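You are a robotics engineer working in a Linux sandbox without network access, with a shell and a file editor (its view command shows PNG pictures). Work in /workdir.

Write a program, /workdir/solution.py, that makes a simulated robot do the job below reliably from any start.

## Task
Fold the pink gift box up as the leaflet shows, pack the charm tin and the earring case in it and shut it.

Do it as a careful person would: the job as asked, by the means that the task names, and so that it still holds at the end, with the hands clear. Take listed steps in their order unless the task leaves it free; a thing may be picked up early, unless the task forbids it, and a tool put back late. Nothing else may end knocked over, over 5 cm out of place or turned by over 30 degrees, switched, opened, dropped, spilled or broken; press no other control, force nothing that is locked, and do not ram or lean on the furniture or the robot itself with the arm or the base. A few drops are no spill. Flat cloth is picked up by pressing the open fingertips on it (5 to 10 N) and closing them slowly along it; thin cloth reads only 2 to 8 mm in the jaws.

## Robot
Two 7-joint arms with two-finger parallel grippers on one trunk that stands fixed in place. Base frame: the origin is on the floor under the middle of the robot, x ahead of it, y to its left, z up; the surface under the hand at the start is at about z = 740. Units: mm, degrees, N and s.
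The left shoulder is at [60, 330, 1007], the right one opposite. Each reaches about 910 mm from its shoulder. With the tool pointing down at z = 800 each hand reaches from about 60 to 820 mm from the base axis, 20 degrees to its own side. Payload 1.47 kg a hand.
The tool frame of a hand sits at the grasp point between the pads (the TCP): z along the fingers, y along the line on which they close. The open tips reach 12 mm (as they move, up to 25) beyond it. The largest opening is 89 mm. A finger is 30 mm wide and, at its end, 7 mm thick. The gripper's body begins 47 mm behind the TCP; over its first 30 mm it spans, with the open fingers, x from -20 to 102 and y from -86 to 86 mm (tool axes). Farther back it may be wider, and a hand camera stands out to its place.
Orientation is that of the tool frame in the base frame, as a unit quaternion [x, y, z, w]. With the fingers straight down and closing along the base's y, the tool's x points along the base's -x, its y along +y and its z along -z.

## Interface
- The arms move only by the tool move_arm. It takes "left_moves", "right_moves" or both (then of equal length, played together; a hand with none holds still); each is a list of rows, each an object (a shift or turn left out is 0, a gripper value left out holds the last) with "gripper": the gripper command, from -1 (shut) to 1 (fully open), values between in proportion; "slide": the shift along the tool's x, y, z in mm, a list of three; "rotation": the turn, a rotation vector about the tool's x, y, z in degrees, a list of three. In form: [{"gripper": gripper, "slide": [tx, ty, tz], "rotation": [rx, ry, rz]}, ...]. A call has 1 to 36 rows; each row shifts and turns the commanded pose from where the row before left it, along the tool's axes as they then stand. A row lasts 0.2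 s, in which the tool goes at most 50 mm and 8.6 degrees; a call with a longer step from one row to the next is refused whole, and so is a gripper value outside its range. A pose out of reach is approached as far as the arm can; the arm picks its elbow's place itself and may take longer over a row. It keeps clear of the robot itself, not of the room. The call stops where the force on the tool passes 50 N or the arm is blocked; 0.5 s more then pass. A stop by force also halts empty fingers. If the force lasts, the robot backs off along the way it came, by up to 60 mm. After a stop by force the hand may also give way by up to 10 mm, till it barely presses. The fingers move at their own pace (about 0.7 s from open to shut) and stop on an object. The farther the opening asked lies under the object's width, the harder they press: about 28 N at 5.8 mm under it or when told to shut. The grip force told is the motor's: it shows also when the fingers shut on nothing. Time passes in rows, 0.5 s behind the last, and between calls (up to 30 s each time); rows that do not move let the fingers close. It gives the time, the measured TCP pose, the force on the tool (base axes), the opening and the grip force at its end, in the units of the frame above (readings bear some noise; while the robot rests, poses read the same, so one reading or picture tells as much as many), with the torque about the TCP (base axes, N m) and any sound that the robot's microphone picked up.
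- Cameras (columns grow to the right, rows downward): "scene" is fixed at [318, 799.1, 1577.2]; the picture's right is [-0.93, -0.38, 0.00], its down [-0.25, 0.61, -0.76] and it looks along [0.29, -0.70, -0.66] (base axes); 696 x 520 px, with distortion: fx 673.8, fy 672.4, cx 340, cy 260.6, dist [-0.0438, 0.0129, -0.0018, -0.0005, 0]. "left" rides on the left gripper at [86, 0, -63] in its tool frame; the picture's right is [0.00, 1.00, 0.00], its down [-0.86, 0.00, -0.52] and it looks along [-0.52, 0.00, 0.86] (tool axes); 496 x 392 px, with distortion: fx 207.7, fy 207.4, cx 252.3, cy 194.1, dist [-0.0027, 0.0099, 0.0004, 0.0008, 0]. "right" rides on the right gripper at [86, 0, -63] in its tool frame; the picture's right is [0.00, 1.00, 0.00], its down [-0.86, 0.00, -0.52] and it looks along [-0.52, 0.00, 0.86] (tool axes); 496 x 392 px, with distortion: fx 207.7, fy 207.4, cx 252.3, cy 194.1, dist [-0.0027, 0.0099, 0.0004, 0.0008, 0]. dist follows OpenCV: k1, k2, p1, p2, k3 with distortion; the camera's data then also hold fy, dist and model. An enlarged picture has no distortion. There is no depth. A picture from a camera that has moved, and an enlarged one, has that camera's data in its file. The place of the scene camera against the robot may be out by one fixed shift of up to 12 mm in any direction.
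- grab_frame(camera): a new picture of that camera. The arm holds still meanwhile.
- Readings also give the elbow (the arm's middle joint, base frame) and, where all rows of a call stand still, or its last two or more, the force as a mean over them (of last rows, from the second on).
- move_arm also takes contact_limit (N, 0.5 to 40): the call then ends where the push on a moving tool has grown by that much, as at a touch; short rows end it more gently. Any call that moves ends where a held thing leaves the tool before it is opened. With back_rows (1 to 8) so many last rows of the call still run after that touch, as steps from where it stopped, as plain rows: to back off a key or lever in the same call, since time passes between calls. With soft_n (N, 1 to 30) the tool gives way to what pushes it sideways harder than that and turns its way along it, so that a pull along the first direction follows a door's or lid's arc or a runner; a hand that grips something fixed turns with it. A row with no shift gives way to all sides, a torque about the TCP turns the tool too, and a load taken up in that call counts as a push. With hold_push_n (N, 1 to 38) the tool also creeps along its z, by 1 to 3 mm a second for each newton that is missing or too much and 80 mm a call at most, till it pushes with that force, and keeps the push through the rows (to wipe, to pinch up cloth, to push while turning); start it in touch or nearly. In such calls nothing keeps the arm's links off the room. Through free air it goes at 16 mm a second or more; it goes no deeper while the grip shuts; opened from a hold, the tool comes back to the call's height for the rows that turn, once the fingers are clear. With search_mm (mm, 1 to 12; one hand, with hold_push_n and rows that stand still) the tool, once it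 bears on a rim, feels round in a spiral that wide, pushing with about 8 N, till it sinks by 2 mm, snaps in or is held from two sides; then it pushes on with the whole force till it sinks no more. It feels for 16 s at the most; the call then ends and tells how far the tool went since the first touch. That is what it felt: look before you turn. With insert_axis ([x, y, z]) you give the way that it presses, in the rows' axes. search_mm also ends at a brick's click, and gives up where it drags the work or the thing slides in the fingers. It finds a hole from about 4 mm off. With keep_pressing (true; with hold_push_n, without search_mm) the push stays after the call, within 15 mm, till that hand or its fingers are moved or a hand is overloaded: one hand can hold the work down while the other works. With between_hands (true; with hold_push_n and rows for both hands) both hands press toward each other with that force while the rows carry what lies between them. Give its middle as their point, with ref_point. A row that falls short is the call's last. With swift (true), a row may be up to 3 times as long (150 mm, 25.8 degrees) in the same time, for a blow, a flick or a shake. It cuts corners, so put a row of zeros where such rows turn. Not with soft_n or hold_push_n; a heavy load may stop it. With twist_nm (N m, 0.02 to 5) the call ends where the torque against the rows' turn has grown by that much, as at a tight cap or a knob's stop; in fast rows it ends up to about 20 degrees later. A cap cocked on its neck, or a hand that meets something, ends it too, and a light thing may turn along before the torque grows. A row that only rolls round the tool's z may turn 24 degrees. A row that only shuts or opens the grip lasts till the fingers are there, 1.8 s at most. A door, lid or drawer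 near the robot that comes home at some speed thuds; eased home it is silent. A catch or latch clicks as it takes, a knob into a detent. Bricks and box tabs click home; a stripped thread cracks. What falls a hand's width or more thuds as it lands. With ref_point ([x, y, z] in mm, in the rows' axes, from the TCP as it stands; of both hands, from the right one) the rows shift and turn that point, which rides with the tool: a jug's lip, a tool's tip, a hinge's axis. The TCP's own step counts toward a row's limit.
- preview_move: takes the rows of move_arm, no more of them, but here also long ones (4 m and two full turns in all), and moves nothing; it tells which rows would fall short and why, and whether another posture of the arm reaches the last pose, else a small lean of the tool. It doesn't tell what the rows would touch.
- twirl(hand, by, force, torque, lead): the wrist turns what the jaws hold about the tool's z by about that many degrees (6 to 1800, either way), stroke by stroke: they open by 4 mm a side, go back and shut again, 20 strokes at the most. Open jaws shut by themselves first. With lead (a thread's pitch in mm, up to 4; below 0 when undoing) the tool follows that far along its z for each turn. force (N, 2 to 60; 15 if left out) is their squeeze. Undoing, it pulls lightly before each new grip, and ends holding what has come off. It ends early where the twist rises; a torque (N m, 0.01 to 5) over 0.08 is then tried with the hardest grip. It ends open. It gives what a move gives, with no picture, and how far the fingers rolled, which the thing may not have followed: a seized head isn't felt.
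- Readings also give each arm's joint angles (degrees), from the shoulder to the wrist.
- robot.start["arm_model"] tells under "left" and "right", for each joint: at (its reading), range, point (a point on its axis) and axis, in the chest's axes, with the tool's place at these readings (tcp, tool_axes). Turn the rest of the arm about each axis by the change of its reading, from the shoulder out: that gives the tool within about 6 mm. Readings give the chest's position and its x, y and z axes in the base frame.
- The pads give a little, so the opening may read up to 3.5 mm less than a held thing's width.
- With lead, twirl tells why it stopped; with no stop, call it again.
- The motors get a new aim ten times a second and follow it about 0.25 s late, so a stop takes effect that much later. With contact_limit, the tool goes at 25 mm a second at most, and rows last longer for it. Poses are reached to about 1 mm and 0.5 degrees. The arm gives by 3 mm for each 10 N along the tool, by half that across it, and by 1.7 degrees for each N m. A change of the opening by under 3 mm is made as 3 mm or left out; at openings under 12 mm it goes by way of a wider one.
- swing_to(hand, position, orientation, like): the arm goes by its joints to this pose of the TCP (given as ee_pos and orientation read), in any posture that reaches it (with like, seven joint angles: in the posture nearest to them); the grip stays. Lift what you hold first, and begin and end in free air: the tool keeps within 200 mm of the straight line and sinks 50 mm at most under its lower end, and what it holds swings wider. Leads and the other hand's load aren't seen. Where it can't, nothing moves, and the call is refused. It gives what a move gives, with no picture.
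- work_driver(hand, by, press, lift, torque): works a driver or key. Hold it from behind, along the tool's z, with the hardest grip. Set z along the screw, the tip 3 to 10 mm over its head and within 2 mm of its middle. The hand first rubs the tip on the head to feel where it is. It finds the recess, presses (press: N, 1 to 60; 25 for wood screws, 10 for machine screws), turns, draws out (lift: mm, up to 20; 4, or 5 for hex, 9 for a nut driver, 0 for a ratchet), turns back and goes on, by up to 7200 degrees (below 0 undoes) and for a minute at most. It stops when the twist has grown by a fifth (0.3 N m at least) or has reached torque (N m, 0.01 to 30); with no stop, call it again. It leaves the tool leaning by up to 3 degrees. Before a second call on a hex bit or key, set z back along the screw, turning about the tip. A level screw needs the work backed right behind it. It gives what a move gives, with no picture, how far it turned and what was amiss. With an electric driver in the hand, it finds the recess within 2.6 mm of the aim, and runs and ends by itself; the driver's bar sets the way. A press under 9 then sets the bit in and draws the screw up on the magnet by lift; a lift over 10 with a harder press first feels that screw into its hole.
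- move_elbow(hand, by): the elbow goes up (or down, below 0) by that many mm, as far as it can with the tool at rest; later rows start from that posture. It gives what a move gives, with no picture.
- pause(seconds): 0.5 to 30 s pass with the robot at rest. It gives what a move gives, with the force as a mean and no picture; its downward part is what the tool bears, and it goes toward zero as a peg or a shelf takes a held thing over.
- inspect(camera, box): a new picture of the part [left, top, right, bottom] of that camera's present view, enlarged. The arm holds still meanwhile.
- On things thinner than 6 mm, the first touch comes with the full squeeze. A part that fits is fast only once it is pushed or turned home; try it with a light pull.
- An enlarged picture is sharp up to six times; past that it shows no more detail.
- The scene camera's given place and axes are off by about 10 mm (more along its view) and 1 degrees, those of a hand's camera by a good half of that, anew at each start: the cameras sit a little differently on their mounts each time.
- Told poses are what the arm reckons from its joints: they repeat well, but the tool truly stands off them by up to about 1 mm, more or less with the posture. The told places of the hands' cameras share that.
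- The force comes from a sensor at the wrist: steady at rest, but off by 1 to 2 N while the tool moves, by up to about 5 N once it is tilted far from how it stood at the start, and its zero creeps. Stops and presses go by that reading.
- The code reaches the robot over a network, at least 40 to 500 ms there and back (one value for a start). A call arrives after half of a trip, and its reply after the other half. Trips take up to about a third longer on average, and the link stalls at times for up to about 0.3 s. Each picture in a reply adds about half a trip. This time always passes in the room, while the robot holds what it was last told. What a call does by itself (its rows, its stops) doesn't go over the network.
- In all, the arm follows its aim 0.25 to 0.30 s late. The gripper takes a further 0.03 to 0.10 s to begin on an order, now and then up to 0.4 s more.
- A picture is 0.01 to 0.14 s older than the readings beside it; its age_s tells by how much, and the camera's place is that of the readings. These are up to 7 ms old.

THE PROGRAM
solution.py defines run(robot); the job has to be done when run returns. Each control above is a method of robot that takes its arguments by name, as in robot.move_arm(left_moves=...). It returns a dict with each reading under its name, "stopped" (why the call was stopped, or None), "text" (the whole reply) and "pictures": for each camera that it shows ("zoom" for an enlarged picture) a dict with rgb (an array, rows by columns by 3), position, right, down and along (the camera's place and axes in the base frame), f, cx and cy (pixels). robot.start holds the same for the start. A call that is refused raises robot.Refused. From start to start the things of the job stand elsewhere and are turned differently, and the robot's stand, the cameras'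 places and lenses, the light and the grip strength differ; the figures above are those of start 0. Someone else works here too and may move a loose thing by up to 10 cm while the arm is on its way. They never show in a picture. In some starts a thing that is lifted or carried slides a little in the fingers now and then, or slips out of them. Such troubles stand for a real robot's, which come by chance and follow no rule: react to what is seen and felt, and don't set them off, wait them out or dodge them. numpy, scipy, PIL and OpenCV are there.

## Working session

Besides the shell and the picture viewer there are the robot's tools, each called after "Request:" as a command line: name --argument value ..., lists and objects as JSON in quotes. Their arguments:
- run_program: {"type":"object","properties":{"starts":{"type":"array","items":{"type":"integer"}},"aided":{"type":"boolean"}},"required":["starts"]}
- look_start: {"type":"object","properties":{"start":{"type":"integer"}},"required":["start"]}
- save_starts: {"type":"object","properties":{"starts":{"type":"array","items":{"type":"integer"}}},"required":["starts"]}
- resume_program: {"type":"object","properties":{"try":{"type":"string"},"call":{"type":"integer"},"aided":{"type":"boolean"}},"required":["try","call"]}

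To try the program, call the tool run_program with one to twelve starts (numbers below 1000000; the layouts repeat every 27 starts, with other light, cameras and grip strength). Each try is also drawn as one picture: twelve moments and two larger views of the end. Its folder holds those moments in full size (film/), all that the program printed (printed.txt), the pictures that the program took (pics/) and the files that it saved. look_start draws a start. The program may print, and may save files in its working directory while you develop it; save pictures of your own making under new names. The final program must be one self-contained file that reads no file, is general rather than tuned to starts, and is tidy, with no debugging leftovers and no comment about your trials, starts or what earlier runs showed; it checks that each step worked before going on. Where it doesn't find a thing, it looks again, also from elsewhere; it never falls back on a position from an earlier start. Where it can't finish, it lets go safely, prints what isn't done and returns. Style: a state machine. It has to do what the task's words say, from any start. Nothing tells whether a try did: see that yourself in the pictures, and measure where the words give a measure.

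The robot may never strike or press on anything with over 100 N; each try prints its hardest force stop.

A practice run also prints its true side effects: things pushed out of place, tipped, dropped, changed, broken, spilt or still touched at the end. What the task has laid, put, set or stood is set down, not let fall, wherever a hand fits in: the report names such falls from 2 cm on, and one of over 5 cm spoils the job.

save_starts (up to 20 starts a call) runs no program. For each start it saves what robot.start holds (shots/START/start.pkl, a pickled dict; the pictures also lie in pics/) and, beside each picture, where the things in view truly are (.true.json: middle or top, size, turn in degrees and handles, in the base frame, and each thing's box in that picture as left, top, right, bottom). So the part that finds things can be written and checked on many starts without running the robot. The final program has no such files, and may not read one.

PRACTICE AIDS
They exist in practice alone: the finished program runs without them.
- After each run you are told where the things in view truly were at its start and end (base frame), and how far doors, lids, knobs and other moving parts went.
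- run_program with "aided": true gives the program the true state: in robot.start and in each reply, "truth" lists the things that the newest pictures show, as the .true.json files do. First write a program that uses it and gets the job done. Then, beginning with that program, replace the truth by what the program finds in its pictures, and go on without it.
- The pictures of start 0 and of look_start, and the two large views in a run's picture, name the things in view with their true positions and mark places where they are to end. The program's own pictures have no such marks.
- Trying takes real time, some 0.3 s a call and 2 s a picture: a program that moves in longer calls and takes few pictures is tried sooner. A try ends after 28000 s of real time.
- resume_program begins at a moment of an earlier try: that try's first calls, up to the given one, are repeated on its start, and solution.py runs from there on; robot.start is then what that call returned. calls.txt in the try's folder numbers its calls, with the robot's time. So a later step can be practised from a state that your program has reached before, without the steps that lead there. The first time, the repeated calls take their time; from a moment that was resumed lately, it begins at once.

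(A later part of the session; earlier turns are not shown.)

```bash
cd /workdir; ls; wc -l src/*.py; cat src/a_head.py src/b_arms.py
```

```text
__pycache__
data
dev.py
devrun.py
estat.py
exp_roll.py
jl
jstat.py
kin.py
lg
lib.py
logs
looks.py
mont.py
my
p1.py
p2.py
pic.py
pics
rect.py
runs
shots
sm
solution.py
src
src_ctx6
start0
state
steps.py
sub.py
t1.py
t10.py
t11.py
t12.py
t2.py
t3.py
t4.py
t5.py
t6.py
t7.py
t8.py
t9.py
   67 src/a_head.py
  172 src/b_arms.py
   97 src/c_box.py
  260 src/d_vision.py
  151 src/e_bench.py
  317 src/f_fold.py
  152 src/g_carry.py
  348 src/h_job.py
 1564 total
"""Fold the pink gift box, pack the charm tin and the earring case, and shut it.

The job is a state machine (class Job). Each state looks at the box with a hand camera, does one
step of the leaflet, and checks the result before it names the next state.

Box frame: origin under the middle of the base, +x to the right side wall, +y to the lid, z up.
Units are mm, degrees and N.
"""
import re
from collections import Counter, namedtuple
from itertools import product

import cv2
import numpy as np
from scipy.spatial.transform import Rotation

X, Y, Z = np.eye(3)
TABLE = 740.0
LEFT, RIGHT = 'left', 'right'
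HANDS = (LEFT, RIGHT)
OTHER = {LEFT: RIGHT, RIGHT: LEFT}
SHOULDER = {LEFT: np.array([60.0, 330.0, 1007.0]), RIGHT: np.array([60.0, -330.0, 1007.0])}
OUTWARD = {LEFT: Y, RIGHT: -Y}


class Trouble(Exception):
    """A step did not go as it should."""


# ---------------------------------------------------------------------------------- geometry

def unit(v):
    return np.asarray(v, float) / np.linalg.norm(v)


def cos_sin(angle):
    return np.array([np.cos(np.radians(angle)), np.sin(np.radians(angle))])


def turn_about(axis, angle):
    return Rotation.from_rotvec(unit(axis) * np.radians(angle)).as_matrix()


def turn_z(angle):
    c, s = cos_sin(angle)
    return np.array([[c, -s, 0], [s, c, 0], [0, 0, 1]])


def wrap(angle):
    return (angle + 180) % 360 - 180


def bearing(v):
    return np.degrees(np.arctan2(v[1], v[0]))


def level(v):
    return np.array([v[0], v[1], 0.0])


def downward(camera, lean=(0, 0)):
    """Tool axes: fingers down, camera toward `camera`, hand leaning by `lean` (degrees in x, y)."""
    x = unit(level(camera))
    axes = np.column_stack([x, np.cross(-Z, x), -Z])
    angle = np.hypot(lean[0], lean[1])
    return turn_about(np.cross(Z, level(lean)), angle) @ axes if angle else axes


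# -------------------------------------------------------------------------------------- arms

SHUT, WIDE = 0.0, 88.7
WRIST_BEHIND_TCP, FULL_REACH = 247.0, 700.0
Pose = namedtuple('Pose', 'p axes opening', defaults=(None, None, None))
STILL = [Pose()]


def finger_reach(opening):
    """How far the fingertips stand beyond the TCP."""
    return np.interp(opening, [0, 20, 40, 60, 75, WIDE], [24.5, 25.2, 23.9, 20.8, 16.9, 12])


def wrist_distance(hand, pose):
    return np.linalg.norm(pose.p - pose.axes[:, 2] * WRIST_BEHIND_TCP - SHOULDER[hand])


def elbow_up_joints(model, chest, pose):
    """Joint angles for a pose, with the elbow over the line from the shoulder to the wrist."""
    at, limits = np.radians(model['at']), np.radians(model['range'])
    points, axes = np.array(model['point']) + chest, np.array(model['axis'])

    def forward(q):
        turn, shift, joints = np.eye(3), np.zeros(3), []
        for point, axis, change in zip(points, axes, q - at):
            joints.append((turn @ point + shift, turn @ axis))
            own = Rotation.from_rotvec(axis * change).as_matrix()
            shift, turn = shift + turn @ (point - own @ point), turn @ own
        return turn @ (model['tcp'] + chest) + shift, turn @ np.array(model['tool_axes']).T, joints

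    heading = np.radians(bearing(pose.p - points[0])) * axes[0][2]
    q = np.array([heading, 0.3, 0, 1.8, 0, 1.1, 0])
    for _ in range(100):
        p, tool, joints = forward(q)
        error = np.r_[(pose.p - p) / 300, Rotation.from_matrix(pose.axes @ tool.T).as_rotvec()]
        slope = np.array([np.r_[np.cross(axis, p - point) / 300, axis] for point, axis in joints]).T
        slope[:, 2] = 0
        change = slope.T @ np.linalg.solve(slope @ slope.T + 1e-4 * np.eye(6), error)
        q = np.clip(q + change / max(1, np.abs(change).max() / 0.4), *limits.T)
    return np.degrees(q).tolist()


class Arms:
    """Moves the hands through poses in the base frame and keeps the newest readings."""

    def __init__(self, robot):
        self.robot = robot
        self.reading = robot.start
        self.aim = {hand: self.pose(hand) for hand in HANDS}
        self.clicks = 0

    def pose(self, hand):
        axes = Rotation.from_quat(self.reading[hand + '_orientation']).as_matrix()
        return Pose(np.array(self.reading[hand + '_ee_pos'], float), axes)

    def width(self, hand):
        return self.reading[hand + '_width']

    def grips(self, hand):
        return self.width(hand) > 1 and self.reading[hand + '_gripper_force'] > 5

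    def force(self, hand):
        return np.array(self.reading.get(hand + '_mean force', self.reading[hand + '_ft_force']))

    def tip(self, hand):
        p, axes, _ = self.pose(hand)
        return p + axes[:, 2] * finger_reach(self.width(hand))

    def settle(self, hand):
        """Take the measured pose for the commanded one; the hand must bear no load."""
        self.aim[hand] = self.pose(hand)

    def _call(self, control, **arguments):
        self.reading = getattr(self.robot, control)(**arguments)
        for heard in re.findall(r'heard:.*', self.reading['text']):
            self.clicks += heard.count('click')
        return self.reading

    def _interpolate(self, paths, step, turn_step):
        """Each hand's poses row by row, with no row longer than `step` and `turn_step`."""
        rows = {hand: [self.aim[hand]] for hand in paths}
        for i in range(max(map(len, paths.values()))):
            legs, count = {}, 1
            for hand, path in paths.items():
                start, goal = rows[hand][-1], path[min(i, len(path) - 1)]
                shift = np.zeros(3) if goal.p is None else goal.p - start.p
                end_axes = start.axes if goal.axes is None else goal.axes
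                turn = Rotation.from_matrix(start.axes.T @ end_axes).as_rotvec()
                legs[hand] = start, shift, turn, goal.opening
                count = max(count, np.linalg.norm(shift) / step, np.degrees(np.linalg.norm(turn)) / turn_step)
            for hand, (start, shift, turn, opening) in legs.items():
                for part in np.linspace(0, 1, int(np.ceil(count)) + 1)[1:]:
                    axes = start.axes @ Rotation.from_rotvec(turn * part).as_matrix()
                    rows[hand].append(Pose(start.p + shift * part, axes, opening))
        return rows

    @staticmethod
    def _row(start, end):
        row = {'slide': (start.axes.T @ (end.p - start.p)).tolist(),
               'rotation': Rotation.from_matrix(start.axes.T @ end.axes).as_rotvec(degrees=True).tolist()}
        if end.opening is not None:
            row['gripper'] = float(np.clip(2 * end.opening / WIDE - 1, -1, 1))
        return row

    def move_both(self, paths, step=40, turn=8, touch=None, carrying=False):
        """Follow the paths. False if a touch of `touch` N, or the loss of a load, ended them."""
        rows = self._interpolate(paths, step, turn)
        options = {'contact_limit': touch} if touch else {}
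        while (count := min(36, len(next(iter(rows.values()))) - 1)) > 0:
            moves = {hand + '_moves': [self._row(*poses[i:i + 2]) for i in range(count)]
                     for hand, poses in rows.items()}
            reply = self._call('move_arm', **moves, **options)
            stop, short = reply['stopped'], 'out of reach' in reply['text']
            if not stop and not short:
                rows = {hand: poses[count:] for hand, poses in rows.items()}
                self.aim.update({hand: Pose(*poses[0][:2]) for hand, poses in rows.items()})
                continue
            idle = {hand: [aim] for hand, aim in self.aim.items() if hand not in rows}
            for hand in HANDS if stop else rows:
                self.settle(hand)
            if short:
                raise Trouble('a pose is out of reach')
            if 'left the tool' in stop and not carrying:
                done = re.search(r'row (\d+)', stop)
                done = int(done.group(1)) if done else count
                rest = {hand: poses[done:] for hand, poses in rows.items()}
                return self.move_both({**idle, **rest}, step, turn, touch)
            if 'left the tool' in stop or (touch and 'passed its limit' not in stop):
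                return False
            raise Trouble('the arm was stopped: ' + stop)
        return True

    def move(self, hand, path, **options):
        return self.move_both({hand: path}, **options)

    def shift(self, hand, by, **options):
        return self.move(hand, [Pose(self.aim[hand].p + by)] + STILL * 2, **options)

    def grip(self, hand, opening):
        return self.move(hand, [Pose(opening=opening)] * 3)

    def travel(self, hand, goal, height, down=False):
        """Go up, across with the fingertips at least `height` over the table, and down if asked."""
        def lifted(pose):
            tip = pose.p + pose.axes[:, 2] * finger_reach(SHUT)
            p = pose.p + Z * max(0, TABLE + height - tip[2])
            too_far = wrist_distance(hand, Pose(p, pose.axes)) - max(FULL_REACH, wrist_distance(hand, pose))
            return p + unit(level(SHOULDER[hand] - p)) * max(0, too_far)

        def roll(pose):
            return wrap(bearing(pose.axes[:, 0]) - bearing(pose.p - SHOULDER[hand]))

        start = self.aim[hand]
        path = [Pose(lifted(start))]
        turn = roll(goal) - roll(start)
        if abs(turn) > 120:
            path.append(Pose((lifted(start) + lifted(goal)) / 2, turn_z(turn / 2) @ start.axes))
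        path.append(goal._replace(p=lifted(goal)))
        self.move(hand, path + ([goal] if down else []) + STILL)

    def swing(self, hand, goal, like=None):
        """Go by the joints to a pose in free air, in the elbow-up posture unless `like` gives another."""
        start = self.robot.start
        like = like or elbow_up_joints(start['arm_model'][hand], np.array(start['chest position']), goal)
        reply = self._call('swing_to', hand=hand, position=goal.p.tolist(), like=like,
                           orientation=Rotation.from_matrix(goal.axes).as_quat().tolist())
        self.settle(hand)
        if reply['stopped']:
            raise Trouble('the arm was stopped: ' + reply['stopped'])
```

```bash
cd /workdir; cat src/c_box.py src/d_vision.py
```

```text
# ----------------------------------------------------------------------------------- the box

CARD = 2.7
HALF_WIDTH, HALF_DEPTH, WALL = 81.45, 66.5, 51.15
EAR_HINGE, WALL_TOP, INNER_WALL, LID, FLAP = 63.15, 6.75, 49.6, 122.95, 43.5
WING_HINGE, WING_MIDDLE, TAB = 77.05, 194.0, 45.0
SIDE = {RIGHT: 1, LEFT: -1}
Panel = namedtuple('Panel', 'parent hinge outward outline')


def _panels():
    """The panels of the flat blank, each after the one that it is hinged to."""
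    def both_halves(*corners):
        return np.array(corners + tuple((-x, y) for x, y in corners[::-1]), float)

    front, back = -HALF_DEPTH - WALL, HALF_DEPTH + WALL
    inner, flap = front - WALL_TOP, back + LID
    panels = {
        'base': Panel(None, X, X, both_halves((80.1, -HALF_DEPTH), (80.1, HALF_DEPTH))),
        'front wall': Panel('base', -Y * HALF_DEPTH, -Y, both_halves((82.8, front - 1), (82.8, -HALF_DEPTH))),
        'wall top': Panel('front wall', Y * front, -Y, both_halves((79, inner), (79, front))),
        'inner wall': Panel('wall top', Y * inner, -Y, both_halves(
            (27, -174), (29, -177), (61, -177), (63, -174), (75.5, -174), (79, inner))),
        'back wall': Panel('base', Y * HALF_DEPTH, Y, both_halves((HALF_WIDTH, HALF_DEPTH), (HALF_WIDTH, back))),
        'lid': Panel('back wall', Y * back, Y, both_halves((75.7, back), (75.7, flap))),
        'flap': Panel('lid', Y * flap, Y, both_halves((72.5, flap), (61, flap + FLAP)))}
    side = np.array([(HALF_WIDTH, -64), (132.7, -64), (132.7, 64), (HALF_WIDTH, 64)])
    ears = {end: np.array([(84.7, EAR_HINGE), (131, EAR_HINGE), (131, tip - 19.5), (121, tip), (84.7, tip)]) * (1, y)
            for end, y, tip in (('front', -1, 123.5), ('back', 1, 121.8))}
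    wing = np.array([(WING_HINGE, 123.5), (85, 125.5), (94, 131), (103.5, 141.5), (109.5, 151), (120.2, 171.3),
                     (120.2, 217.5), (WING_HINGE, 234.5)])
    for name, x in SIDE.items():
        panels[name + ' side'] = Panel('base', X * x * HALF_WIDTH, X * x, side * (x, 1))
        panels[name + ' wing'] = Panel('lid', X * x * WING_HINGE, X * x, wing * (x, 1))
        for end, y in (('front', -1), ('back', 1)):
            panels[f'{name} {end} ear'] = Panel(name + ' side', Y * y * EAR_HINGE, Y * y, ears[end] * (x, 1))
    return panels


PANELS = _panels()


class Box:
    """Where the box stands and how far each of its panels is folded."""

    def __init__(self, x, y, yaw, folds=None):
        self.x, self.y, self.yaw = x, y, yaw
        self.folds = dict(folds or dict.fromkeys(PANELS, 0.0))
        self.origin, self.axes = np.array([x, y, TABLE]), turn_z(yaw)

    def moved(self, dx=0, dy=0, turn=0):
        return Box(self.x + dx, self.y + dy, wrap(self.yaw + turn), self.folds)

    def folded(self, folds):
        return Box(self.x, self.y, self.yaw, {**self.folds, **folds})

    def is_near(self, other, shift, turn):
        return np.linalg.norm(self.origin - other.origin) < shift and abs(wrap(self.yaw - other.yaw)) < turn

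    def lid_rise(self):
        """The angle at which the lid's end stands over the back wall's hinge."""
        wall = self.folds['back wall']
        return bearing(WALL * cos_sin(wall) + LID * cos_sin(wall + self.folds['lid']))

    def place(self, points):
        return self.origin + np.asarray(points, float) @ self.axes.T

    def local(self, points):
        return (np.asarray(points, float) - self.origin) @ self.axes

    def pose(self, tip, axes, opening=SHUT):
        """The tool's pose with its fingertips at `tip`; both are given in the box frame."""
        axes = self.axes @ axes
        return Pose(self.place(tip) - axes[:, 2] * finger_reach(opening), axes, opening)

    def frames(self):
        """For each panel, the turn and shift that take points of the flat blank to their places."""
        frames = {None: (self.axes, self.origin)}
        for name, panel in PANELS.items():
            turn, shift = frames[panel.parent]
            own = turn_about((panel.outward[1], -panel.outward[0], 0), self.folds[name])
            hinge = panel.hinge + Z * CARD / 2
            frames[name] = turn @ own, shift + turn @ (hinge - own @ hinge)
        del frames[None]
        return frames

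    def faces(self, eye):
        """For each panel, the corners of the face that is turned toward `eye`, flat and in place."""
        faces = {}
        for name, (turn, shift) in self.frames().items():
            outline = PANELS[name].outline
            inner_face = (eye - shift) @ turn[:, 2] > CARD / 2
            flat = np.column_stack([outline, np.full(len(outline), CARD * inner_face)])
            faces[name] = flat, flat @ turn.T + shift
        return faces


# ------------------------------------------------------------------------------------ vision

MAP_CORNER, MAP_SIZE, MAP_STEP = np.array([0.0, -760.0]), (380, 290), 4.0
FAR_LIMIT = 1010.0
PINK = 0.09


class View:
    """A picture in colours relative to the table's, with the camera that took it."""

    def __init__(self, camera, picture, mount=np.zeros(6)):
        self.camera, self.picture = camera, picture
        self.remount(mount)
        rgb = picture['rgb'].astype(np.float32)
        self.shape = rgb.shape[:2]
        xs, ys = np.meshgrid(np.arange(420, 800, 6.0), np.arange(-480, 450, 6.0))
        seen = self.sample(rgb, self.project(np.stack([xs, ys, xs * 0 + TABLE], -1))).reshape(-1, 3)
        seen = seen[seen[:, 1] > 0]
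        low, high = np.percentile(seen[:, 1], [75, 95]) if len(seen) else (0, 0)
        white = np.median(seen[(seen[:, 1] >= low) & (seen[:, 1] <= high)], axis=0) if len(seen) else 255
        self.colour = rgb / np.float32(white)
        red, green, blue = np.moveaxis(self.colour, -1, 0)
        self.pink = red - green
        self.lit = (self.colour.max(axis=-1) > 0.3).astype(np.float32)
        is_pink = (self.pink > PINK * np.maximum(red, 0.6) * 1.5) & (blue < red) & (blue > 0.75 * green)
        self.evidence = np.where(is_pink, 1, -self.lit).astype(np.float32)

    def remount(self, mount):
        """Correct the told camera by a turn (degrees) and a shift in its own axes."""
        told = np.column_stack([self.picture[axis] for axis in ('right', 'down', 'along')])
        self.axes = told @ Rotation.from_rotvec(np.radians(mount[:3])).as_matrix()
        self.eye = self.picture['position'] + told @ mount[3:]

    def project(self, points):
        """Pixels of points in the base frame; those far out of view land outside the picture."""
        local = (points - self.eye) @ self.axes
        x, y = (np.clip(local[..., i] / np.maximum(local[..., 2], 1), -1.9, 1.9) for i in (0, 1))
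        k1, k2, p1, p2, k3 = self.picture.get('dist', (0,) * 5)
        r2 = x * x + y * y
        gain = np.maximum(1 + r2 * (k1 + r2 * (k2 + r2 * k3)), 0.8)
        u = x * gain + 2 * p1 * x * y + p2 * (r2 + 2 * x * x)
        v = y * gain + 2 * p2 * x * y + p1 * (r2 + 2 * y * y)
        f = self.picture['f']
        return np.stack([self.picture['cx'] + f * u, self.picture['cy'] + self.picture.get('fy', f) * v], -1)

    def rays(self, pixels):
        f = self.picture['f']
        lens = np.array([[f, 0, self.picture['cx']], [0, self.picture.get('fy', f), self.picture['cy']], [0, 0, 1]])
        ideal = cv2.undistortPoints(pixels.astype(float), lens, np.array(self.picture.get('dist', (0.0,) * 5)))
        return cv2.convertPointsToHomogeneous(ideal)[:, 0] @ self.axes.T

    @staticmethod
    def sample(image, pixels):
        return cv2.remap(image, pixels.astype(np.float32), None, cv2.INTER_LINEAR)

    def silhouette(self, polygons):
        mask = np.zeros(self.shape, np.uint8)
        for corners in polygons:
            cv2.fillPoly(mask, [np.round(self.project(corners) * 16).astype(np.int32)], 1, shift=4)
        return mask

    def agreement(self, box):
        """Pink pixels less other pixels within the box's silhouette."""
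        mask = self.silhouette(placed for _, placed in box.faces(self.eye).values())
        return self.evidence[mask > 0].sum()


def map_points(height):
    """The points of a grid over the table; rows run along x and columns along y."""
    columns, rows = np.meshgrid(np.arange(MAP_SIZE[0]), np.arange(MAP_SIZE[1]))
    return np.stack([MAP_CORNER[0] + rows * MAP_STEP, MAP_CORNER[1] + columns * MAP_STEP,
                     np.full(rows.shape, TABLE + height)], -1)


def locate(views, box, turns):
    """Shift the box, and turn it by one of `turns`, to where it covers the most pink."""
    grid = map_points(CARD)
    seen = np.clip(sum(view.sample(view.evidence, view.project(grid)) for view in views), -1, 1)
    seen[grid[..., 0] > FAR_LIMIT] = 0
    half, eye, best = 76, views[0].eye, (-np.inf, box)
    seen = np.pad(seen, half)
    for turn in turns:
        shadow = np.zeros((2 * half + 1,) * 2, np.float32)
        for _, placed in box.moved(turn=turn).faces(eye).values():
            cast = eye + (placed - eye) * ((TABLE + CARD - eye[2]) / (placed[:, 2:] - eye[2]))
            cells = (cast - box.origin)[:, 1::-1] / MAP_STEP + half
            cv2.fillPoly(shadow, [np.round(cells * 16).astype(np.int32)], 1, shift=4)
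        _, score, _, (column, row) = cv2.minMaxLoc(cv2.matchTemplate(seen, shadow, cv2.TM_CCORR))
        if score / shadow.sum() > best[0]:
            x, y, _ = grid[row, column]
            best = score / shadow.sum(), box.moved(x - box.x, y - box.y, turn)
    return best[1]


Edges = namedtuple('Edges', 'panel flat pixel normal found')


def find_edges(view, box, reach):
    """Points on the box's silhouette, and where pink ends within `reach` pixels of each."""
    faces = box.faces(view.eye)
    panel, flat, pixel, normal = [], [], [], []
    for index, (corners, placed) in enumerate(faces.values()):
        outline = view.project(placed)
        sense = np.sign(cv2.contourArea(outline.astype(np.float32), oriented=True))
        for i in range(len(corners)):
            along = outline[i] - outline[i - 1]
            count = int((np.linalg.norm(along) - 3) / 4)
            for part in (np.arange(count) + 1) / (count + 1):
                panel.append(index)
                flat.append(corners[i - 1] + (corners[i] - corners[i - 1]) * part)
                pixel.append(placed[i - 1] + (placed[i] - placed[i - 1]) * part)
                normal.append(sense * unit([along[1], -along[0]]))
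    panel, flat, normal = np.array(panel, int), np.reshape(flat, (-1, 3)), np.reshape(normal, (-1, 2))
    pixel = view.project(np.reshape(pixel, (-1, 3)))
    if not len(pixel):
        return Edges(panel, flat, pixel, normal, panel > 0)

    def across(image, offsets, start=pixel):
        return view.sample(image, start[:, None] + normal[:, None] * np.reshape(offsets, (1, -1, 1)))

    covered = view.silhouette(placed for _, placed in faces.values())
    free = ~across(covered, [2.5, 4, 6]).any(axis=1) & across(covered, [-1.5, -3]).all(axis=1)
    steps = np.arange(-reach, reach + 0.1, 0.5)
    inside, outside = across(view.pink, steps - 2), across(view.pink, steps + 2)
    drop = np.where((outside < 0.45 * inside) & (across(view.lit, steps + 4) > 0.9), inside - outside, 0)
    best = (drop * (1 - 0.3 * np.abs(steps) / reach)).argmax(axis=1)
    edge = pixel + normal * steps[best][:, None]
    near = np.arange(-2.75, 2.8, 0.5)
    for _ in range(2):
        slope = np.maximum(across(view.pink, near - 0.5, edge) - across(view.pink, near + 0.5, edge), 0) ** 2
        edge = edge + normal * (slope @ near / (slope.sum(axis=1) + 1e-9))[:, None]
    found = drop.max(axis=1) > PINK
    keep = free & (found | (across(view.lit, [-3, 4]).min(axis=1) > 0.9))
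    return Edges(panel[keep], flat[keep], edge[keep], normal[keep], found[keep])


def edge_errors(view, frames, edges):
    turns, shifts = (np.array(part)[edges.panel] for part in zip(*frames.values()))
    placed = np.einsum('nij,nj->ni', turns.reshape(-1, 3, 3), edges.flat) + shifts.reshape(-1, 3)
    return ((view.project(placed) - edges.pixel) * edges.normal).sum(axis=1)


def fit(views, box, free=(), mounts=None, reaches=(10, 5, 3, 2)):
    """Fit the box's place, the folds named in `free` and any camera `mounts` to the edges seen.

    Gives the box and the share of its visible silhouette that lies on an edge."""
    cameras = sorted({view.camera for view in views}) if mounts is not None else []
    spread = np.array([30.0] * 3 + [8.0] * len(free) + [0.7, 0.7, 0.7, 5, 5, 10] * len(cameras))
    values = np.concatenate([np.zeros(3 + len(free))] + [mounts[camera] for camera in cameras])

    def apply(values):
        for camera, mount in zip(cameras, values[3 + len(free):].reshape(-1, 6)):
            mounts[camera] = mount.copy()
        for view in views if cameras else ():
            view.remount(mounts[view.camera])
        return box.moved(*values[:3]).folded({n: box.folds[n] + v for n, v in zip(free, values[3:])})

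    def errors(values):
        frames = apply(values).frames()
        return np.concatenate([edge_errors(view, frames, seen) for view, seen in zip(views, edges)])

    for reach in reaches:
        edges = [find_edges(view, apply(values), reach) for view in views]
        found = np.concatenate([seen.found for seen in edges])
        for _ in range(3):
            error = errors(values)
            slope = np.array([errors(values + nudge) - error for nudge in np.eye(len(values)) * 0.01]).T / 0.01
            weighted = slope.T * found / (1 + (error / (0.25 * reach)) ** 2) ** 2
            values = values - np.linalg.solve(weighted @ slope + np.diag(spread ** -2),
                                              weighted @ error + values / spread ** 2)
    on_edge = found & (np.abs(errors(values)) < 1.5)
    return apply(values), on_edge.sum() / max(len(on_edge), 40)


def read_folds(view, box, names):
    """The box with the named folds as suits the picture; where several angles do, those expected."""
    def merit(folds):
        return view.agreement(box.folded(folds)) - 1.5 * sum(abs(folds[n] - box.folds[n]) for n in folds)

    for name in (name for name in PANELS if name in names):
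        chain = [n for n in (PANELS[name].parent, name) if n in names]
        step = 5 * len(chain)
        angles = product(*(np.arange((box.folds[n] + 2) % step - 2, 121, step) for n in chain))
        box = box.folded(max((dict(zip(chain, pair)) for pair in angles), key=merit))
    return box


def table_edge(views):
    """The x of the table's near edge, where its even colour first changes toward the robot."""
    xs, ys = np.meshgrid(np.arange(500, 240, -2.0), np.arange(-400, 400, 4.0), indexing='ij')
    changes = []
    for view in views:
        pixels = view.project(np.stack([xs, ys, xs * 0 + TABLE], -1))
        colour = view.sample(view.colour, pixels)
        plain = (view.sample(view.evidence, pixels) < -0.99) & (np.ptp(colour, axis=-1) < 0.25)
        change = np.abs(np.log((colour[4:] + 0.02) / (colour[:-4] + 0.02))).max(axis=-1)
        changes.append(np.ma.masked_array(change, ~(plain[4:] & plain[:-4])))
    changes = np.ma.concatenate(changes, axis=1)
    change = np.ma.median(changes, axis=1).filled(0) * (changes.count(axis=1) > 25)
    first = np.argmax(change > max(0.4 * change.max(), 0.04))
    if change[first] <= 0.04:
        raise Trouble("the table's edge is not to be seen")
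    return xs[first + np.argmax(change[first:first + 5]) + 2, 0]


def purple(red, green, blue):
    return (blue - green > 0.17 * blue + 0.03) & (red > green) & (blue > red)


def gold(red, green, blue):
    return (green - blue > 0.25 * green + 0.02) & (red > green)


def teal(red, green, blue):
    return (green - red > 0.25 * green + 0.02) & (blue > red)


ITEM_HEIGHT = 17.0
Item = namedtuple('Item', 'name length width faces')  # faces: a colour, and how far down the sides it goes
TIN = Item('charm tin', 50, 50, ((purple, 7), (gold, 10)))
CASE = Item('earring case', 70, 46, ((teal, 12),))
Sighting = namedtuple('Sighting', 'p heading misfit')


def find_item(view, item, floor=0):
    """The middle of the item's foot and the heading of its length, or None if it is not in view."""
    colours = np.moveaxis(cv2.resize(view.colour, None, fx=2, fy=2), -1, 0)
    top, best = TABLE + floor + ITEM_HEIGHT, None
    for has_colour, depth in item.faces:
        mask = cv2.morphologyEx(has_colour(*colours).astype(np.uint8), cv2.MORPH_CLOSE, np.ones((5, 5)))
        for contour in cv2.findContours(mask, cv2.RETR_EXTERNAL, cv2.CHAIN_APPROX_SIMPLE)[0]:
            rays = view.rays(contour / 2 - 0.25)
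            if cv2.contourArea(contour) < 240 or rays[:, 2].max() > -0.2:
                continue
            hull = cv2.convexHull(np.float32(view.eye + rays * (top - view.eye[2]) / rays[:, 2:])[:, :2].copy())
            parallax = (view.eye[:2] - hull.mean(axis=0)) * depth / (view.eye[2] - top + depth)
            area, face = cv2.intersectConvexConvex(hull, np.float32(hull - parallax))
            if area <= 0:
                continue
            (x, y), size, heading = cv2.minAreaRect(face)
            misfit = abs(max(size) - item.length) + abs(min(size) - item.width)
            if 250 < x < 850 and abs(y) < 620 and misfit < (best.misfit if best else 25):
                best = Sighting(np.array([x, y, TABLE + floor]), heading + 90 * (size[1] > size[0]), misfit)
    return best


def find_in_hand(view, item, tool):
    """How far a held item's middle has slid along the tool's x, from where its two ends are seen."""
    has_colour, depth = item.faces[0]
    xs, ys = np.meshgrid(np.arange(-80, 70, 0.5), (-3, 0, 3))
    points = tool.p + np.stack([xs, ys, 0 * xs], -1) @ tool.axes.T
    covered = xs[0, has_colour(*np.moveaxis(view.sample(view.colour, view.project(points)), -1, 0)).all(axis=0)]
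    if len(covered) < 20:
        return 0
    x, _, z = (view.eye - tool.p) @ tool.axes
    far, near = (covered[[0, -1]] - x) / z
    drop = (item.length + near * depth) / (far - near)
    return x - far * drop + item.length / 2 if 2 < drop + z < 26 else 0
```

```bash
cd /workdir; cat src/e_bench.py src/f_fold.py
```

```text
# ------------------------------------------------------------------------- looking and holding

CAMERA_IN_TOOL = np.array([86.0, 0.0, -63.0])
EASY_REACH = 620.0
TIP_HALF_WIDTH, TIP_THICKNESS, TIP_ROUNDING = 16.0, 6.25, 4.0
OVER_WALLS, OVER_LID = 90.0, 235.0
REST = {hand: Pose(np.array([430.0, 0.0, 1040.0]) + OUTWARD[hand] * 380, downward(X), SHUT) for hand in HANDS}


def camera_pose(hand, eye, camera=X, lean=18):
    """The pose that has the hand's camera at `eye`; it leans and stays back as far as its reach needs."""
    back = unit(level(SHOULDER[hand] - eye))
    for more in range(0, 200, 3):
        axes = downward(camera, -X * lean + back * min(more, 21))
        pose = Pose(eye + back * 3 * max(more - 21, 0) - axes @ CAMERA_IN_TOOL, axes, SHUT)
        if wrist_distance(hand, pose) < EASY_REACH:
            break
    return pose


def on_surface(point, axes):
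    """The pose of shut fingers whose lowest corner touches a level surface at `point`."""
    up = np.abs(axes[2])
    sag = up @ [TIP_HALF_WIDTH - TIP_ROUNDING, TIP_THICKNESS, -TIP_ROUNDING] + TIP_ROUNDING
    return Pose(point + Z * sag - axes[:, 2] * finger_reach(SHUT), axes, SHUT)


def pressing(hand, point):
    """The shift that adds about 1 N to a downward press. The arm also gives away from its shoulder."""
    return 0.3 * unit(level(SHOULDER[hand] - point)) - 0.7 * Z


class Bench:
    """What is known of the things on the table, and the ways to look at them and hold them."""

    def __init__(self, robot):
        self.robot = robot
        self.arms = Arms(robot)
        self.mounts = {camera: np.zeros(6) for camera in HANDS}
        self.box = None
        self.locked = {}
        self.held = None
        self.headroom = OVER_WALLS

    def view(self, camera):
        return View(camera, self.robot.grab_frame(camera=camera)['pictures'][camera], self.mounts[camera])

    def go(self, hand, pose):
        """Go over everything that stands on the table, and then down to the pose."""
        if self.held and self.held[0] == hand:
            self.held = None
        if np.linalg.norm(self.arms.aim[hand].p - pose.p) > 1 or not np.allclose(self.arms.aim[hand].axes, pose.axes):
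            self.arms.travel(hand, pose, self.headroom, down=True)

    def rest(self, hand):
        """Bring a hand out of the way. It goes by its joints, which also unwinds the elbow."""
        arms = self.arms
        if self.held and self.held[0] == hand:
            self.held = None
        if np.linalg.norm(arms.aim[hand].p - REST[hand].p) > 5:
            arms.travel(hand, arms.aim[hand], self.headroom + 60)
            try:
                arms.swing(hand, REST[hand])
            except self.robot.Refused:
                self.go(hand, REST[hand])

    def withdraw(self, hand):
        """Let go of any card, and draw the fingers out along their length."""
        arms = self.arms
        if arms.tip(hand)[2] < TABLE + self.headroom:
            if arms.grips(hand):
                arms.grip(hand, max(60, arms.width(hand) + 10))
            arms.shift(hand, arms.aim[hand].axes[:, 2] * -70, step=15)

    def beside(self, hand, y=30):
        """The pose from which a hand sees the box without being in the other's way."""
        return camera_pose(hand, self.box.place((0, y, 300)) + X * 50 + OUTWARD[hand] * 125)

    def loose_folds(self):
        return [name for name, angle in self.box.folds.items() if abs(angle) > 3 and name not in self.locked]

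    def look(self, hand, y=30, read=()):
        """Find the box anew from beside it, and with it the folds named in `read`."""
        def match(box):
            box = read_folds(view, fit([view], box)[0], read)
            return fit([view], box, sorted({*self.loose_folds(), *read}))

        def guesses():
            yield self.box
            rough = locate([view], self.box, np.arange(-45, 46, 5))
            yield rough
            for shift in (X, Y, -X, -Y):
                yield self.box.moved(*shift[:2] * 15)
            for distance in (15, -15, 30, -30, 45, -45, 60, -60):
                yield rough.moved(*rough.axes[:2, 1] * distance)

        self.go(hand, self.beside(hand, y))
        view, best, best_share = self.view(hand), None, 0.6
        for box, share in map(match, guesses()):
            if share > best_share + 0.03:
                best, best_share = box, share
            if best_share > 0.8:
                break
        if not best:
            raise Trouble('the box is not to be seen as it should be')
        self.box = best
        return view

    def find_box(self, read):
        """Look for a box that may have moved far: from either side, and from ahead and behind."""
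        for y, hand in product((30, 110, -30), HANDS):
            try:
                return self.look(hand, y, read)
            except Trouble:
                self.rest(hand)
        raise Trouble('the box is not to be found')

    def press(self, poses, force):
        """Come down on the poses, one for each hand, and press there with `force`."""
        arms = self.arms
        for hand, pose in poses.items():
            self.go(hand, pose._replace(p=pose.p + Z * 65))
        if not arms.move_both({hand: [Pose(pose.p + Z * 5)] + STILL * 2 for hand, pose in poses.items()}, touch=6):
            raise Trouble('a hand met something on its way down')
        unloaded = {hand: arms.force(hand)[2] for hand in poses}
        aims, missing = {hand: pose.p for hand, pose in poses.items()}, dict.fromkeys(poses, force * 0.65)
        for _ in range(5):
            aims = {hand: aim + pressing(hand, aim) * missing[hand] for hand, aim in aims.items()}
            arms.move_both({hand: [Pose(aim)] + STILL * 2 for hand, aim in aims.items()}, step=3)
            missing = {hand: force - arms.force(hand)[2] + unloaded[hand] for hand in poses}
            if max(missing.values()) < 0.12 * force:
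                return
        raise Trouble('nothing bears the hand where the card should be')

    def hold(self, hand, point, camera, lean, force=25, y=30):
        """Hold the box down at a point with one hand and look at it with the other."""
        if self.held != (hand, point):
            self.go(OTHER[hand], self.beside(OTHER[hand], y))
            self.press({hand: on_surface(self.box.place(point), self.box.axes @ downward(camera, lean))}, force)
            pressed = self.box.place(point)
            self.look(OTHER[hand], y)
            if np.linalg.norm(self.box.place(point) - pressed) > 12:
                raise Trouble('the box has been moved')
            self.held = hand, point

    def hold_flat(self, hand, y=0):
        """Hold the middle strip of the blank from the hand's own side."""
        side = SIDE[hand]
        self.hold(hand, (side * 35, y, CARD), X * side, (side * 15, 0), y=max(y - 40, 30))


# ----------------------------------------------------------------------------------- folding

FRONT, BACK = -1, 1
ELBOW_BACK = [0, -45, 78, 153, 38, 35, 135]


def outer_face(folds, lengths):
    """The end of a chain of panels hinged to the base, on its outer face, and that face's normal.

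    Like all sections here it is given as (distance from the base's middle, height)."""
    point, heading = np.array([HALF_DEPTH, CARD / 2]), 0
    for fold, length in zip(folds, lengths):
        heading += fold
        point = point + length * cos_sin(heading)
    normal = cos_sin(heading - 90)
    return point + normal * CARD / 2, normal


def finger_axes(lean):
    """In a section, for a hand that leans outward: the way to the inner finger's back, and up it."""
    return np.array([cos_sin(180 - lean), cos_sin(90 - lean)])


def pad_under(point, lean, up):
    """Where the inner pad's tip is when `point` lies on that finger's back, `up` from its tip."""
    return point - (13.3, up) @ finger_axes(lean)


def pad_against(point, normal, lean):
    """Where the inner pad's tip is when that finger's foremost corner pushes on a face."""
    corners = np.array([(0, 0), (TIP_THICKNESS, 0), (13.3, 8.5)]) @ finger_axes(lean)
    height = corners @ normal
    weights = np.exp((height.min() - height) / 1.5)
    touch = weights @ corners / weights.sum()
    return point - touch - normal * (height.min() - touch @ normal)


class Folder(Bench):
    """The hand movements that fold the card. It springs back by half, so each fold is overbent."""

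    def __init__(self, robot):
        super().__init__(robot)
        self.unloaded = 0.0

    def lift_edge(self, hand, hinge, outward, length):
        """Press a fingertip against the edge of a panel that lies flat and raise it by friction."""
        arms, box = self.arms, self.box
        along = np.cross(outward, Z)
        axes = downward(along * np.sign((box.axes @ along)[0]))

        def at(angle, radius, height):
            c, s = cos_sin(angle)
            return box.pose(hinge + outward * (radius * c + TIP_THICKNESS) + Z * (radius * s + height), axes)

        self.go(hand, at(0, length + 5, 30))
        arms.move(hand, [at(0, length + 5, 6)] + STILL * 2, step=12)
        unloaded = arms.force(hand)
        for height in np.arange(-1.5, -7, -1.5):
            arms.move(hand, [at(0, length + 5, height)] + STILL * 2, step=4)
            if (arms.force(hand) - unloaded)[2] > 1:
                break
        for radius in (length - 7, length - 8.5, length - 10):
            push = [at(0, part, height) for part in np.linspace(length + 5, radius, 4)] + STILL * 2
            arc = [at(angle, radius, height + 1) for angle in (1, 3, 6, *range(10, 61, 5))]
            arms.move(hand, push + arc + STILL * 2, step=8)
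            raised = (arms.force(hand) - unloaded) @ box.axes @ outward > 2.5
            arms.move(hand, [at(60, length + 12, 0)])
            if raised:
                return
            arms.move(hand, [at(20, length + 14, 0), at(0, length + 10, 4)])
        raise Trouble("a panel's edge would not lift")

    def sweep(self, hand, hinge, outward, length, top, back):
        """Push a raised panel over to `top` degrees with the fingers' narrow side and ease it back."""
        def at(angle, gap=0):
            c, s = cos_sin(angle)
            if angle <= 90:
                reach, height = length * c + CARD / 2 * s + 3 + gap, length * s - CARD / 2 * c - max(8, 20 - angle / 7.5)
            else:
                reach, height = (length - 8) * c + (CARD / 2 + 3) * s, (length - 8) * s - (CARD / 2 + 3) * c
            tip = hinge + outward * (reach + TIP_HALF_WIDTH - TIP_ROUNDING) + Z * (max(height + CARD / 2, 6) - 4)
            return self.box.pose(tip, downward(outward))

        start = at(15, 8)
        self.arms.move(hand, [start._replace(p=start.p + Z * height) for height in (40, 20, 6, 0)]
                       + [at(15, 4), at(15), at(18), at(21), at(25)]
                       + [at(angle) for angle in np.linspace(30, top, int((top - 30) / 7) + 1)] + STILL)
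        self.arms.move(hand, [at(angle) for angle in np.linspace(top, back, 6)] + [at(back, 8)])

    def sweep_ear(self, hand, end, top):
        """Push an ear round its upright hinge to `top` degrees, ease it back, and leave it."""
        side = SIDE[hand]

        def at(angle, gap=0, radius=42):
            c, s = cos_sin(angle)
            along, normal = np.array([-side * s, end * c, 0]), np.array([side * c, end * s, 0])
            corner = np.array([side * TIP_HALF_WIDTH * np.clip(4 * c, -1, 1), end * 10 * np.clip(4 * s, 0, 1), 0])
            hinge = np.array([side * (HALF_WIDTH + 2), end * EAR_HINGE, 14])
            return self.box.pose(hinge + along * radius + normal * (CARD / 2 + gap) + corner, downward(X * side))

        self.go(hand, at(0, 42))
        self.arms.move(hand, [at(0, 28), at(0, 14)] + [at(angle) for angle in np.linspace(0, top, 20)] + STILL)
        self.arms.move(hand, [at(angle) for angle in np.linspace(top, 125, 5)])

    def stand_sides(self):
        """Push both sides upright at once; folding the ears leaves them leaning outward."""
        def at(hand, x):
            return self.box.pose((SIDE[hand] * x, 0, 28), downward(X * SIDE[hand]))

        for hand in HANDS:
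            self.go(hand, at(hand, 145))
        upright = HALF_WIDTH + CARD / 2 + TIP_HALF_WIDTH
        self.arms.move_both({hand: [at(hand, upright)] + STILL + [at(hand, 135)] for hand in HANDS}, step=15)

    def astride(self, end, x, pad, lean, opening=SHUT):
        """The pose of a hand that leans over the front or back wall, its inner pad's tip at `pad`."""
        if opening is None:  # the outer finger stays on the wall
            opening = (HALF_DEPTH + 1.5 - pad[0]) / cos_sin(lean)[0]
        reach, height = pad - finger_axes(lean)[0] * opening / 2
        return self.box.pose((x, end * reach, height), downward(X, (0, end * lean)), opening)

    def on_inner_wall(self, folds, reach, opening=SHUT, lean=25, x=15):
        """The pose with the inner finger on the inner wall, `reach` from its hinge."""
        pad = pad_against(*outer_face(folds, (WALL, WALL_TOP, reach)), lean)
        return self.astride(FRONT, x, pad, lean, opening)

    def reach_front_end(self):
        """Bring the right hand over the front end, close to the trunk, with its wrist off its limit."""
        self.arms.swing(RIGHT, self.astride(FRONT, 15, np.array([175, 150]), 25), ELBOW_BACK)

    def crease_front_wall(self):
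        """Reach under the front end, which overhangs the table, and push it up and ease it back."""
        def under(angle, up, gap=(0, 0)):
            edge, _ = outer_face((angle, angle / 12, angle / 12), (WALL, WALL_TOP, INNER_WALL))
            return self.astride(FRONT, 15, pad_under(edge, 25, up) + gap, 25)

        self.go(RIGHT, under(0, 27, (25, 40)))
        if not self.arms.move(RIGHT, [under(0, 33, (25, 0)), under(0, 33, (7, 0))], touch=8):
            raise Trouble('the front end does not overhang the table')
        self.arms.move(RIGHT, [under(0, 33, (2, 0))] + [under(angle, 27 - angle / 11) for angle in range(0, 56, 5)]
                       + [self.on_inner_wall((angle, 5, 5), 35) for angle in range(60, 91, 5)] + STILL)
        self.arms.move(RIGHT, [self.on_inner_wall((angle, 0, 0), 35) for angle in range(80, 29, -10)])

    def bear_on_back_ears(self):
        """Press the back ears down with the open left hand: that holds the box with its sides upright."""
        def at(height, opening):
            return self.box.pose((0, EAR_HINGE, height), downward(Y, (0, 12)), opening)

        arms = self.arms
        self.go(LEFT, at(OVER_WALLS, WIDE))
        arms.move(LEFT, [at(64, WIDE)] + STILL * 2, step=10)
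        self.unloaded = arms.force(LEFT)[2]
        steps = (59, WIDE), (56, 85), (53, 81), (50, 78), (45, 75), (39, 75), (34, 75), (30, 75)
        arms.move(LEFT, [at(*step) for step in steps for _ in range(3)] + STILL * 2, step=10)
        self.check_back_ears()

    def check_back_ears(self):
        if self.arms.force(LEFT)[2] - self.unloaded < 2:
            raise Trouble('the back ears have slipped from under the fingers')

    def bend_wall_top(self):
        """Stand the front wall up and bend its top over the ears.

        The finger first slides toward the hinge, so that its friction holds the box down. It then
        works at the inner wall's very end, where the tabs won't dig into the base."""
        arms, on_wall = self.arms, self.on_inner_wall
        arms.move(RIGHT, [on_wall((wall, 4, 4), min(46, 60 - wall / 5)) for wall in (35, 45, 55, 65, 75, 83, 90)] + STILL
                  + [on_wall((90, top, 8), 41 - top / 4.6) for top in (8, 18, 30, 40, 52)] + STILL
                  + [on_wall((90, 35, 6), 30), on_wall((90, 20, 3), 31)]
                  + [on_wall((90, 20, 3), 31 + 15 * part, 4 + 54 * part, x=15 + 30 * part) for part in np.linspace(0, 1, 6)]
                  + STILL * 2)
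        steps = (35, 6, 47), (48, 8, 46), (58, 10, 45), (65, 14, 45), (70, 20, 45)
        arms.move(RIGHT, [on_wall((90, top, inner), reach, 58, x=TAB) for top, inner, reach in steps] + STILL * 2)

    def raise_curled_wall(self):
        """Straddle a front end that has sprung back curled, and stand it up with the outer finger."""
        def at(reach, height, lean=25):
            return self.astride(FRONT, TAB, (reach, height) + finger_axes(lean)[0] * 80, lean, 80)

        self.go(RIGHT, at(135, 90))
        arc = [at(*outer_face([angle], [WALL - 8])[0]) for angle in (35, 45, 55, 65, 75, 83, 89)]
        self.arms.move(RIGHT, [at(135, 20)] + arc + STILL + [at(HALF_DEPTH + 2, 42, 32)]
                       + [self.on_inner_wall((90, 70, 20), 45, 58, x=TAB)] + STILL * 2, step=6, turn=3)

    def pinch_inner_wall(self):
        """Roll the inner wall down into the box, and pinch it against the front wall."""
        arms, on_wall = self.arms, self.on_inner_wall
        steps = (25, 45, 18), (40, 45, 12), (55, 45.5, 5), (66, 46.5, 0), (74, 48.5, 0)
        arms.move(RIGHT, [on_wall((90, 80, inner), reach, None, lean, TAB) for inner, reach, lean in steps for _ in range(4)]
                  + STILL * 2)
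        for height, lean in ((8, 0), (7, -3), (10, 6), (7, -3), (10, 8)):
            arms.move(RIGHT, [self.pinching(gap, height, lean) for gap in (26, 20, 15, 10)] + STILL * 5)
            if arms.width(RIGHT) < 14:
                break
        arms.move(RIGHT, [self.pinching(9.4, 9)] + STILL * 2)
        if not 7.5 < arms.width(RIGHT) < 12:
            raise Trouble('the inner wall is not against the front wall')

    def pinching(self, gap, height, lean=0):
        return self.astride(FRONT, TAB, np.array([HALF_DEPTH + 1.5 - gap, height]), lean, gap)._replace(opening=SHUT)

    def press_tabs_home(self):
        """Press on the wall top with the left hand, and end the pinch, so that the tabs go down.

        Tabs that have sprung off their slots are pinched back over them under that load."""
        def press_up_to(force):
            for _ in range(14):
                if arms.force(LEFT)[2] - unloaded < force:
                    arms.shift(LEFT, pressing(LEFT, over.p) * 4)

        arms, before = self.arms, self.arms.clicks
        over = on_surface(self.box.place((-50, -63, 60)), self.box.axes @ downward(Y, (-20, 6)))
        arms.move(LEFT, [Pose(arms.aim[LEFT].p + Z * 60)])
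        self.go(LEFT, over)
        unloaded = arms.force(LEFT)[2]
        press_up_to(26)
        for _ in range(4):
            arms.grip(RIGHT, 16)
            press_up_to(31)
            if arms.clicks - before >= 2:
                break
            arms.grip(RIGHT, SHUT)
        arms.grip(RIGHT, 60)
        arms.move(LEFT, [over])
        return arms.clicks - before

    def hold_front_wall(self, y):
        c, s = cos_sin(25)
        self.hold(RIGHT, (0, -HALF_DEPTH - 6 * c, 48.4 - 6 * s), -Y, (0, -25), force=22, y=y)

    def carry_by_front_wall(self, goal):
        def at(box, height, opening):
            return box.pose((25, -63.2, height), downward(X), 9)._replace(opening=opening)

        self.go(RIGHT, at(self.box, 70, 35))
        if not self.arms.move(RIGHT, [at(self.box, 25, 35)], touch=6):
            raise Trouble('the fingers missed the front wall')
        self.arms.grip(RIGHT, SHUT)
        if self.arms.width(RIGHT) < 5:
            raise Trouble('the fingers missed the front wall')
        self.arms.move(RIGHT, [at(goal, 26, SHUT)] + STILL, step=15, turn=5)
        self.box = goal
        self.arms.grip(RIGHT, 35)

    def lift_lid_by_flap(self):
        """Pinch the tuck flap and lift the lid by it, so that a finger can get under the lid."""
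        def at(wall, lid, flap, opening=SHUT, reach=18):
            point, normal = outer_face((wall, lid, flap), (WALL, LID, reach))
            y, z = point - normal * CARD / 2
            return self.box.pose((0, y, z), downward(X, (0, 90 - wall - lid - flap)), opening)

        arms, flap = self.arms, self.box.folds['flap'] + 6
        self.go(LEFT, at(0, 0, flap, 40, 90))
        arms.move(LEFT, [at(0, 0, flap, 40), at(0, 0, flap, 20), at(0, 0, flap)] + STILL * 3, step=20)
        steps = (4, 2, 2), (10, 4, 4), (18, 6, 6), (28, 8, 8), (38, 8, 9), (50, 10, 10), (50, 10, 10), (38, 6, 9), (28, 4, 8)
        arms.move(LEFT, [at(wall, lid, flap - less) for wall, lid, less in steps] + [at(20, 2, flap - 7)] + STILL)
        arms.move(LEFT, [at(20, 2, flap - 7, 40)] * 3 + [at(20, 2, flap - 7, 40, 75)])

    def on_lid(self, wall, lid, reach, opening=SHUT, lean=42, gap=0):
        point, normal = outer_face((wall, lid), (WALL, reach))
        return self.astride(BACK, 0, pad_against(point + normal * gap, normal, lean), lean, opening)

    def crease_back_wall(self):
        """Get a finger under the lid's end, push the back wall upright, and ease it back."""
        def under(wall, lid, up, gap=(0, 0)):
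            edge, _ = outer_face((wall, lid), (WALL, LID))
            return self.astride(BACK, 0, pad_under(edge, 42, up) + gap, 42)

        arms = self.arms
        arms.move(LEFT, [Pose(arms.aim[LEFT].p + self.box.axes @ Y * 90), under(12, 0, 26, (50, 60)),
                         under(12, 0, 26, (25, 0)), under(12, 0, 26)])
        arms.move(LEFT, [under(*step) for step in ((16, 2, 26), (22, 4, 25), (30, 6, 24), (38, 7, 22))] + STILL
                  + [self.on_lid(wall, 10, 108) for wall in (44, 52, 60, 68, 76, 84, 90)] + STILL)
        arms.move(LEFT, [self.on_lid(wall, 0, 108) for wall in range(85, 39, -9)] + [self.on_lid(40, 0, 108, gap=25)])

    def narrow_side_against(self, point, normal):
        """The pose of the right hand, in front of the box, with its narrow side touching a face."""
        inward, up = finger_axes(25) * (-1, 1)
        y, z = point + TIP_ROUNDING * (normal - up) - (TIP_HALF_WIDTH - TIP_ROUNDING) * inward
        return self.box.pose((0, y, z), downward(-Y, (0, -25)))

    def lower_lid(self):
        """Stand the back wall up with the left hand, and bend the lid down from astride that wall."""
        wall = min(self.box.lid_rise(), 35)
        self.go(LEFT, self.on_lid(wall - 8, 0, 108, gap=25))
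        self.arms.move(LEFT, [self.on_lid(angle, 8, 108) for angle in np.linspace(wall - 12, 90, 9)] + STILL
                       + [self.on_lid(90, *step) for step in ((17, 100), (22, 88), (28, 76), (36, 66), (45, 58))] + STILL)
        self.arms.move(LEFT, [self.on_lid(90, 45, 58, opening) for opening in np.linspace(4, 64, 10)] + STILL * 3
                       + [self.on_lid(90, 52, 58, 70), self.on_lid(90, 58, 58, 73), self.on_lid(90, 58, 58, None)]
                       + STILL * 2)

    def tuck_flap(self):
        """Bend the flap in behind the front wall with the right hand while the left shuts the lid."""
        def on_flap(lid, flap, reach, gap=0):
            point, normal = outer_face((90, lid, flap), (WALL, LID, reach))
            return self.narrow_side_against(point + normal * gap, normal)

        def in_front(y, z):
            return self.narrow_side_against(np.array([y, z]), np.array([-1, 0]))

        def on_lid(lid, lean=42):
            return self.on_lid(90, lid, 58, None, lean)

        arms, self.held = self.arms, None
        arms.move(RIGHT, [in_front(-68, 56), in_front(-68, 64), in_front(-92, 70), in_front(-96, 105),
                          on_flap(57, 57, 30, 14)] + STILL, step=12)
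        steps = (57, 57, 30), (60, 70, 30), (62, 85, 30), (64, 98, 28), (66, 110, 26)
        arms.move_both({LEFT: [on_lid(lid) for lid in (59, 62, 64, 66, 68)] + STILL,
                        RIGHT: [on_flap(*step) for step in steps] + STILL})
        arms.move_both({LEFT: [on_lid(72, 38), on_lid(77, 34)] + STILL,
                        RIGHT: [on_flap(70, 110, 22), on_flap(75, 107, 17)] + STILL})
        arms.move(RIGHT, [in_front(-70, 68), in_front(-85, 75)])
        arms.move(LEFT, [on_lid(*step) for step in ((82, 28), (87, 22), (90, 18)) for _ in range(4)])
        away = self.box.axes @ Y
        arms.move(LEFT, [Pose(arms.aim[LEFT].p + away * 4 + Z * 10), Pose(arms.aim[LEFT].p + away * 6 + Z * 60)])
```

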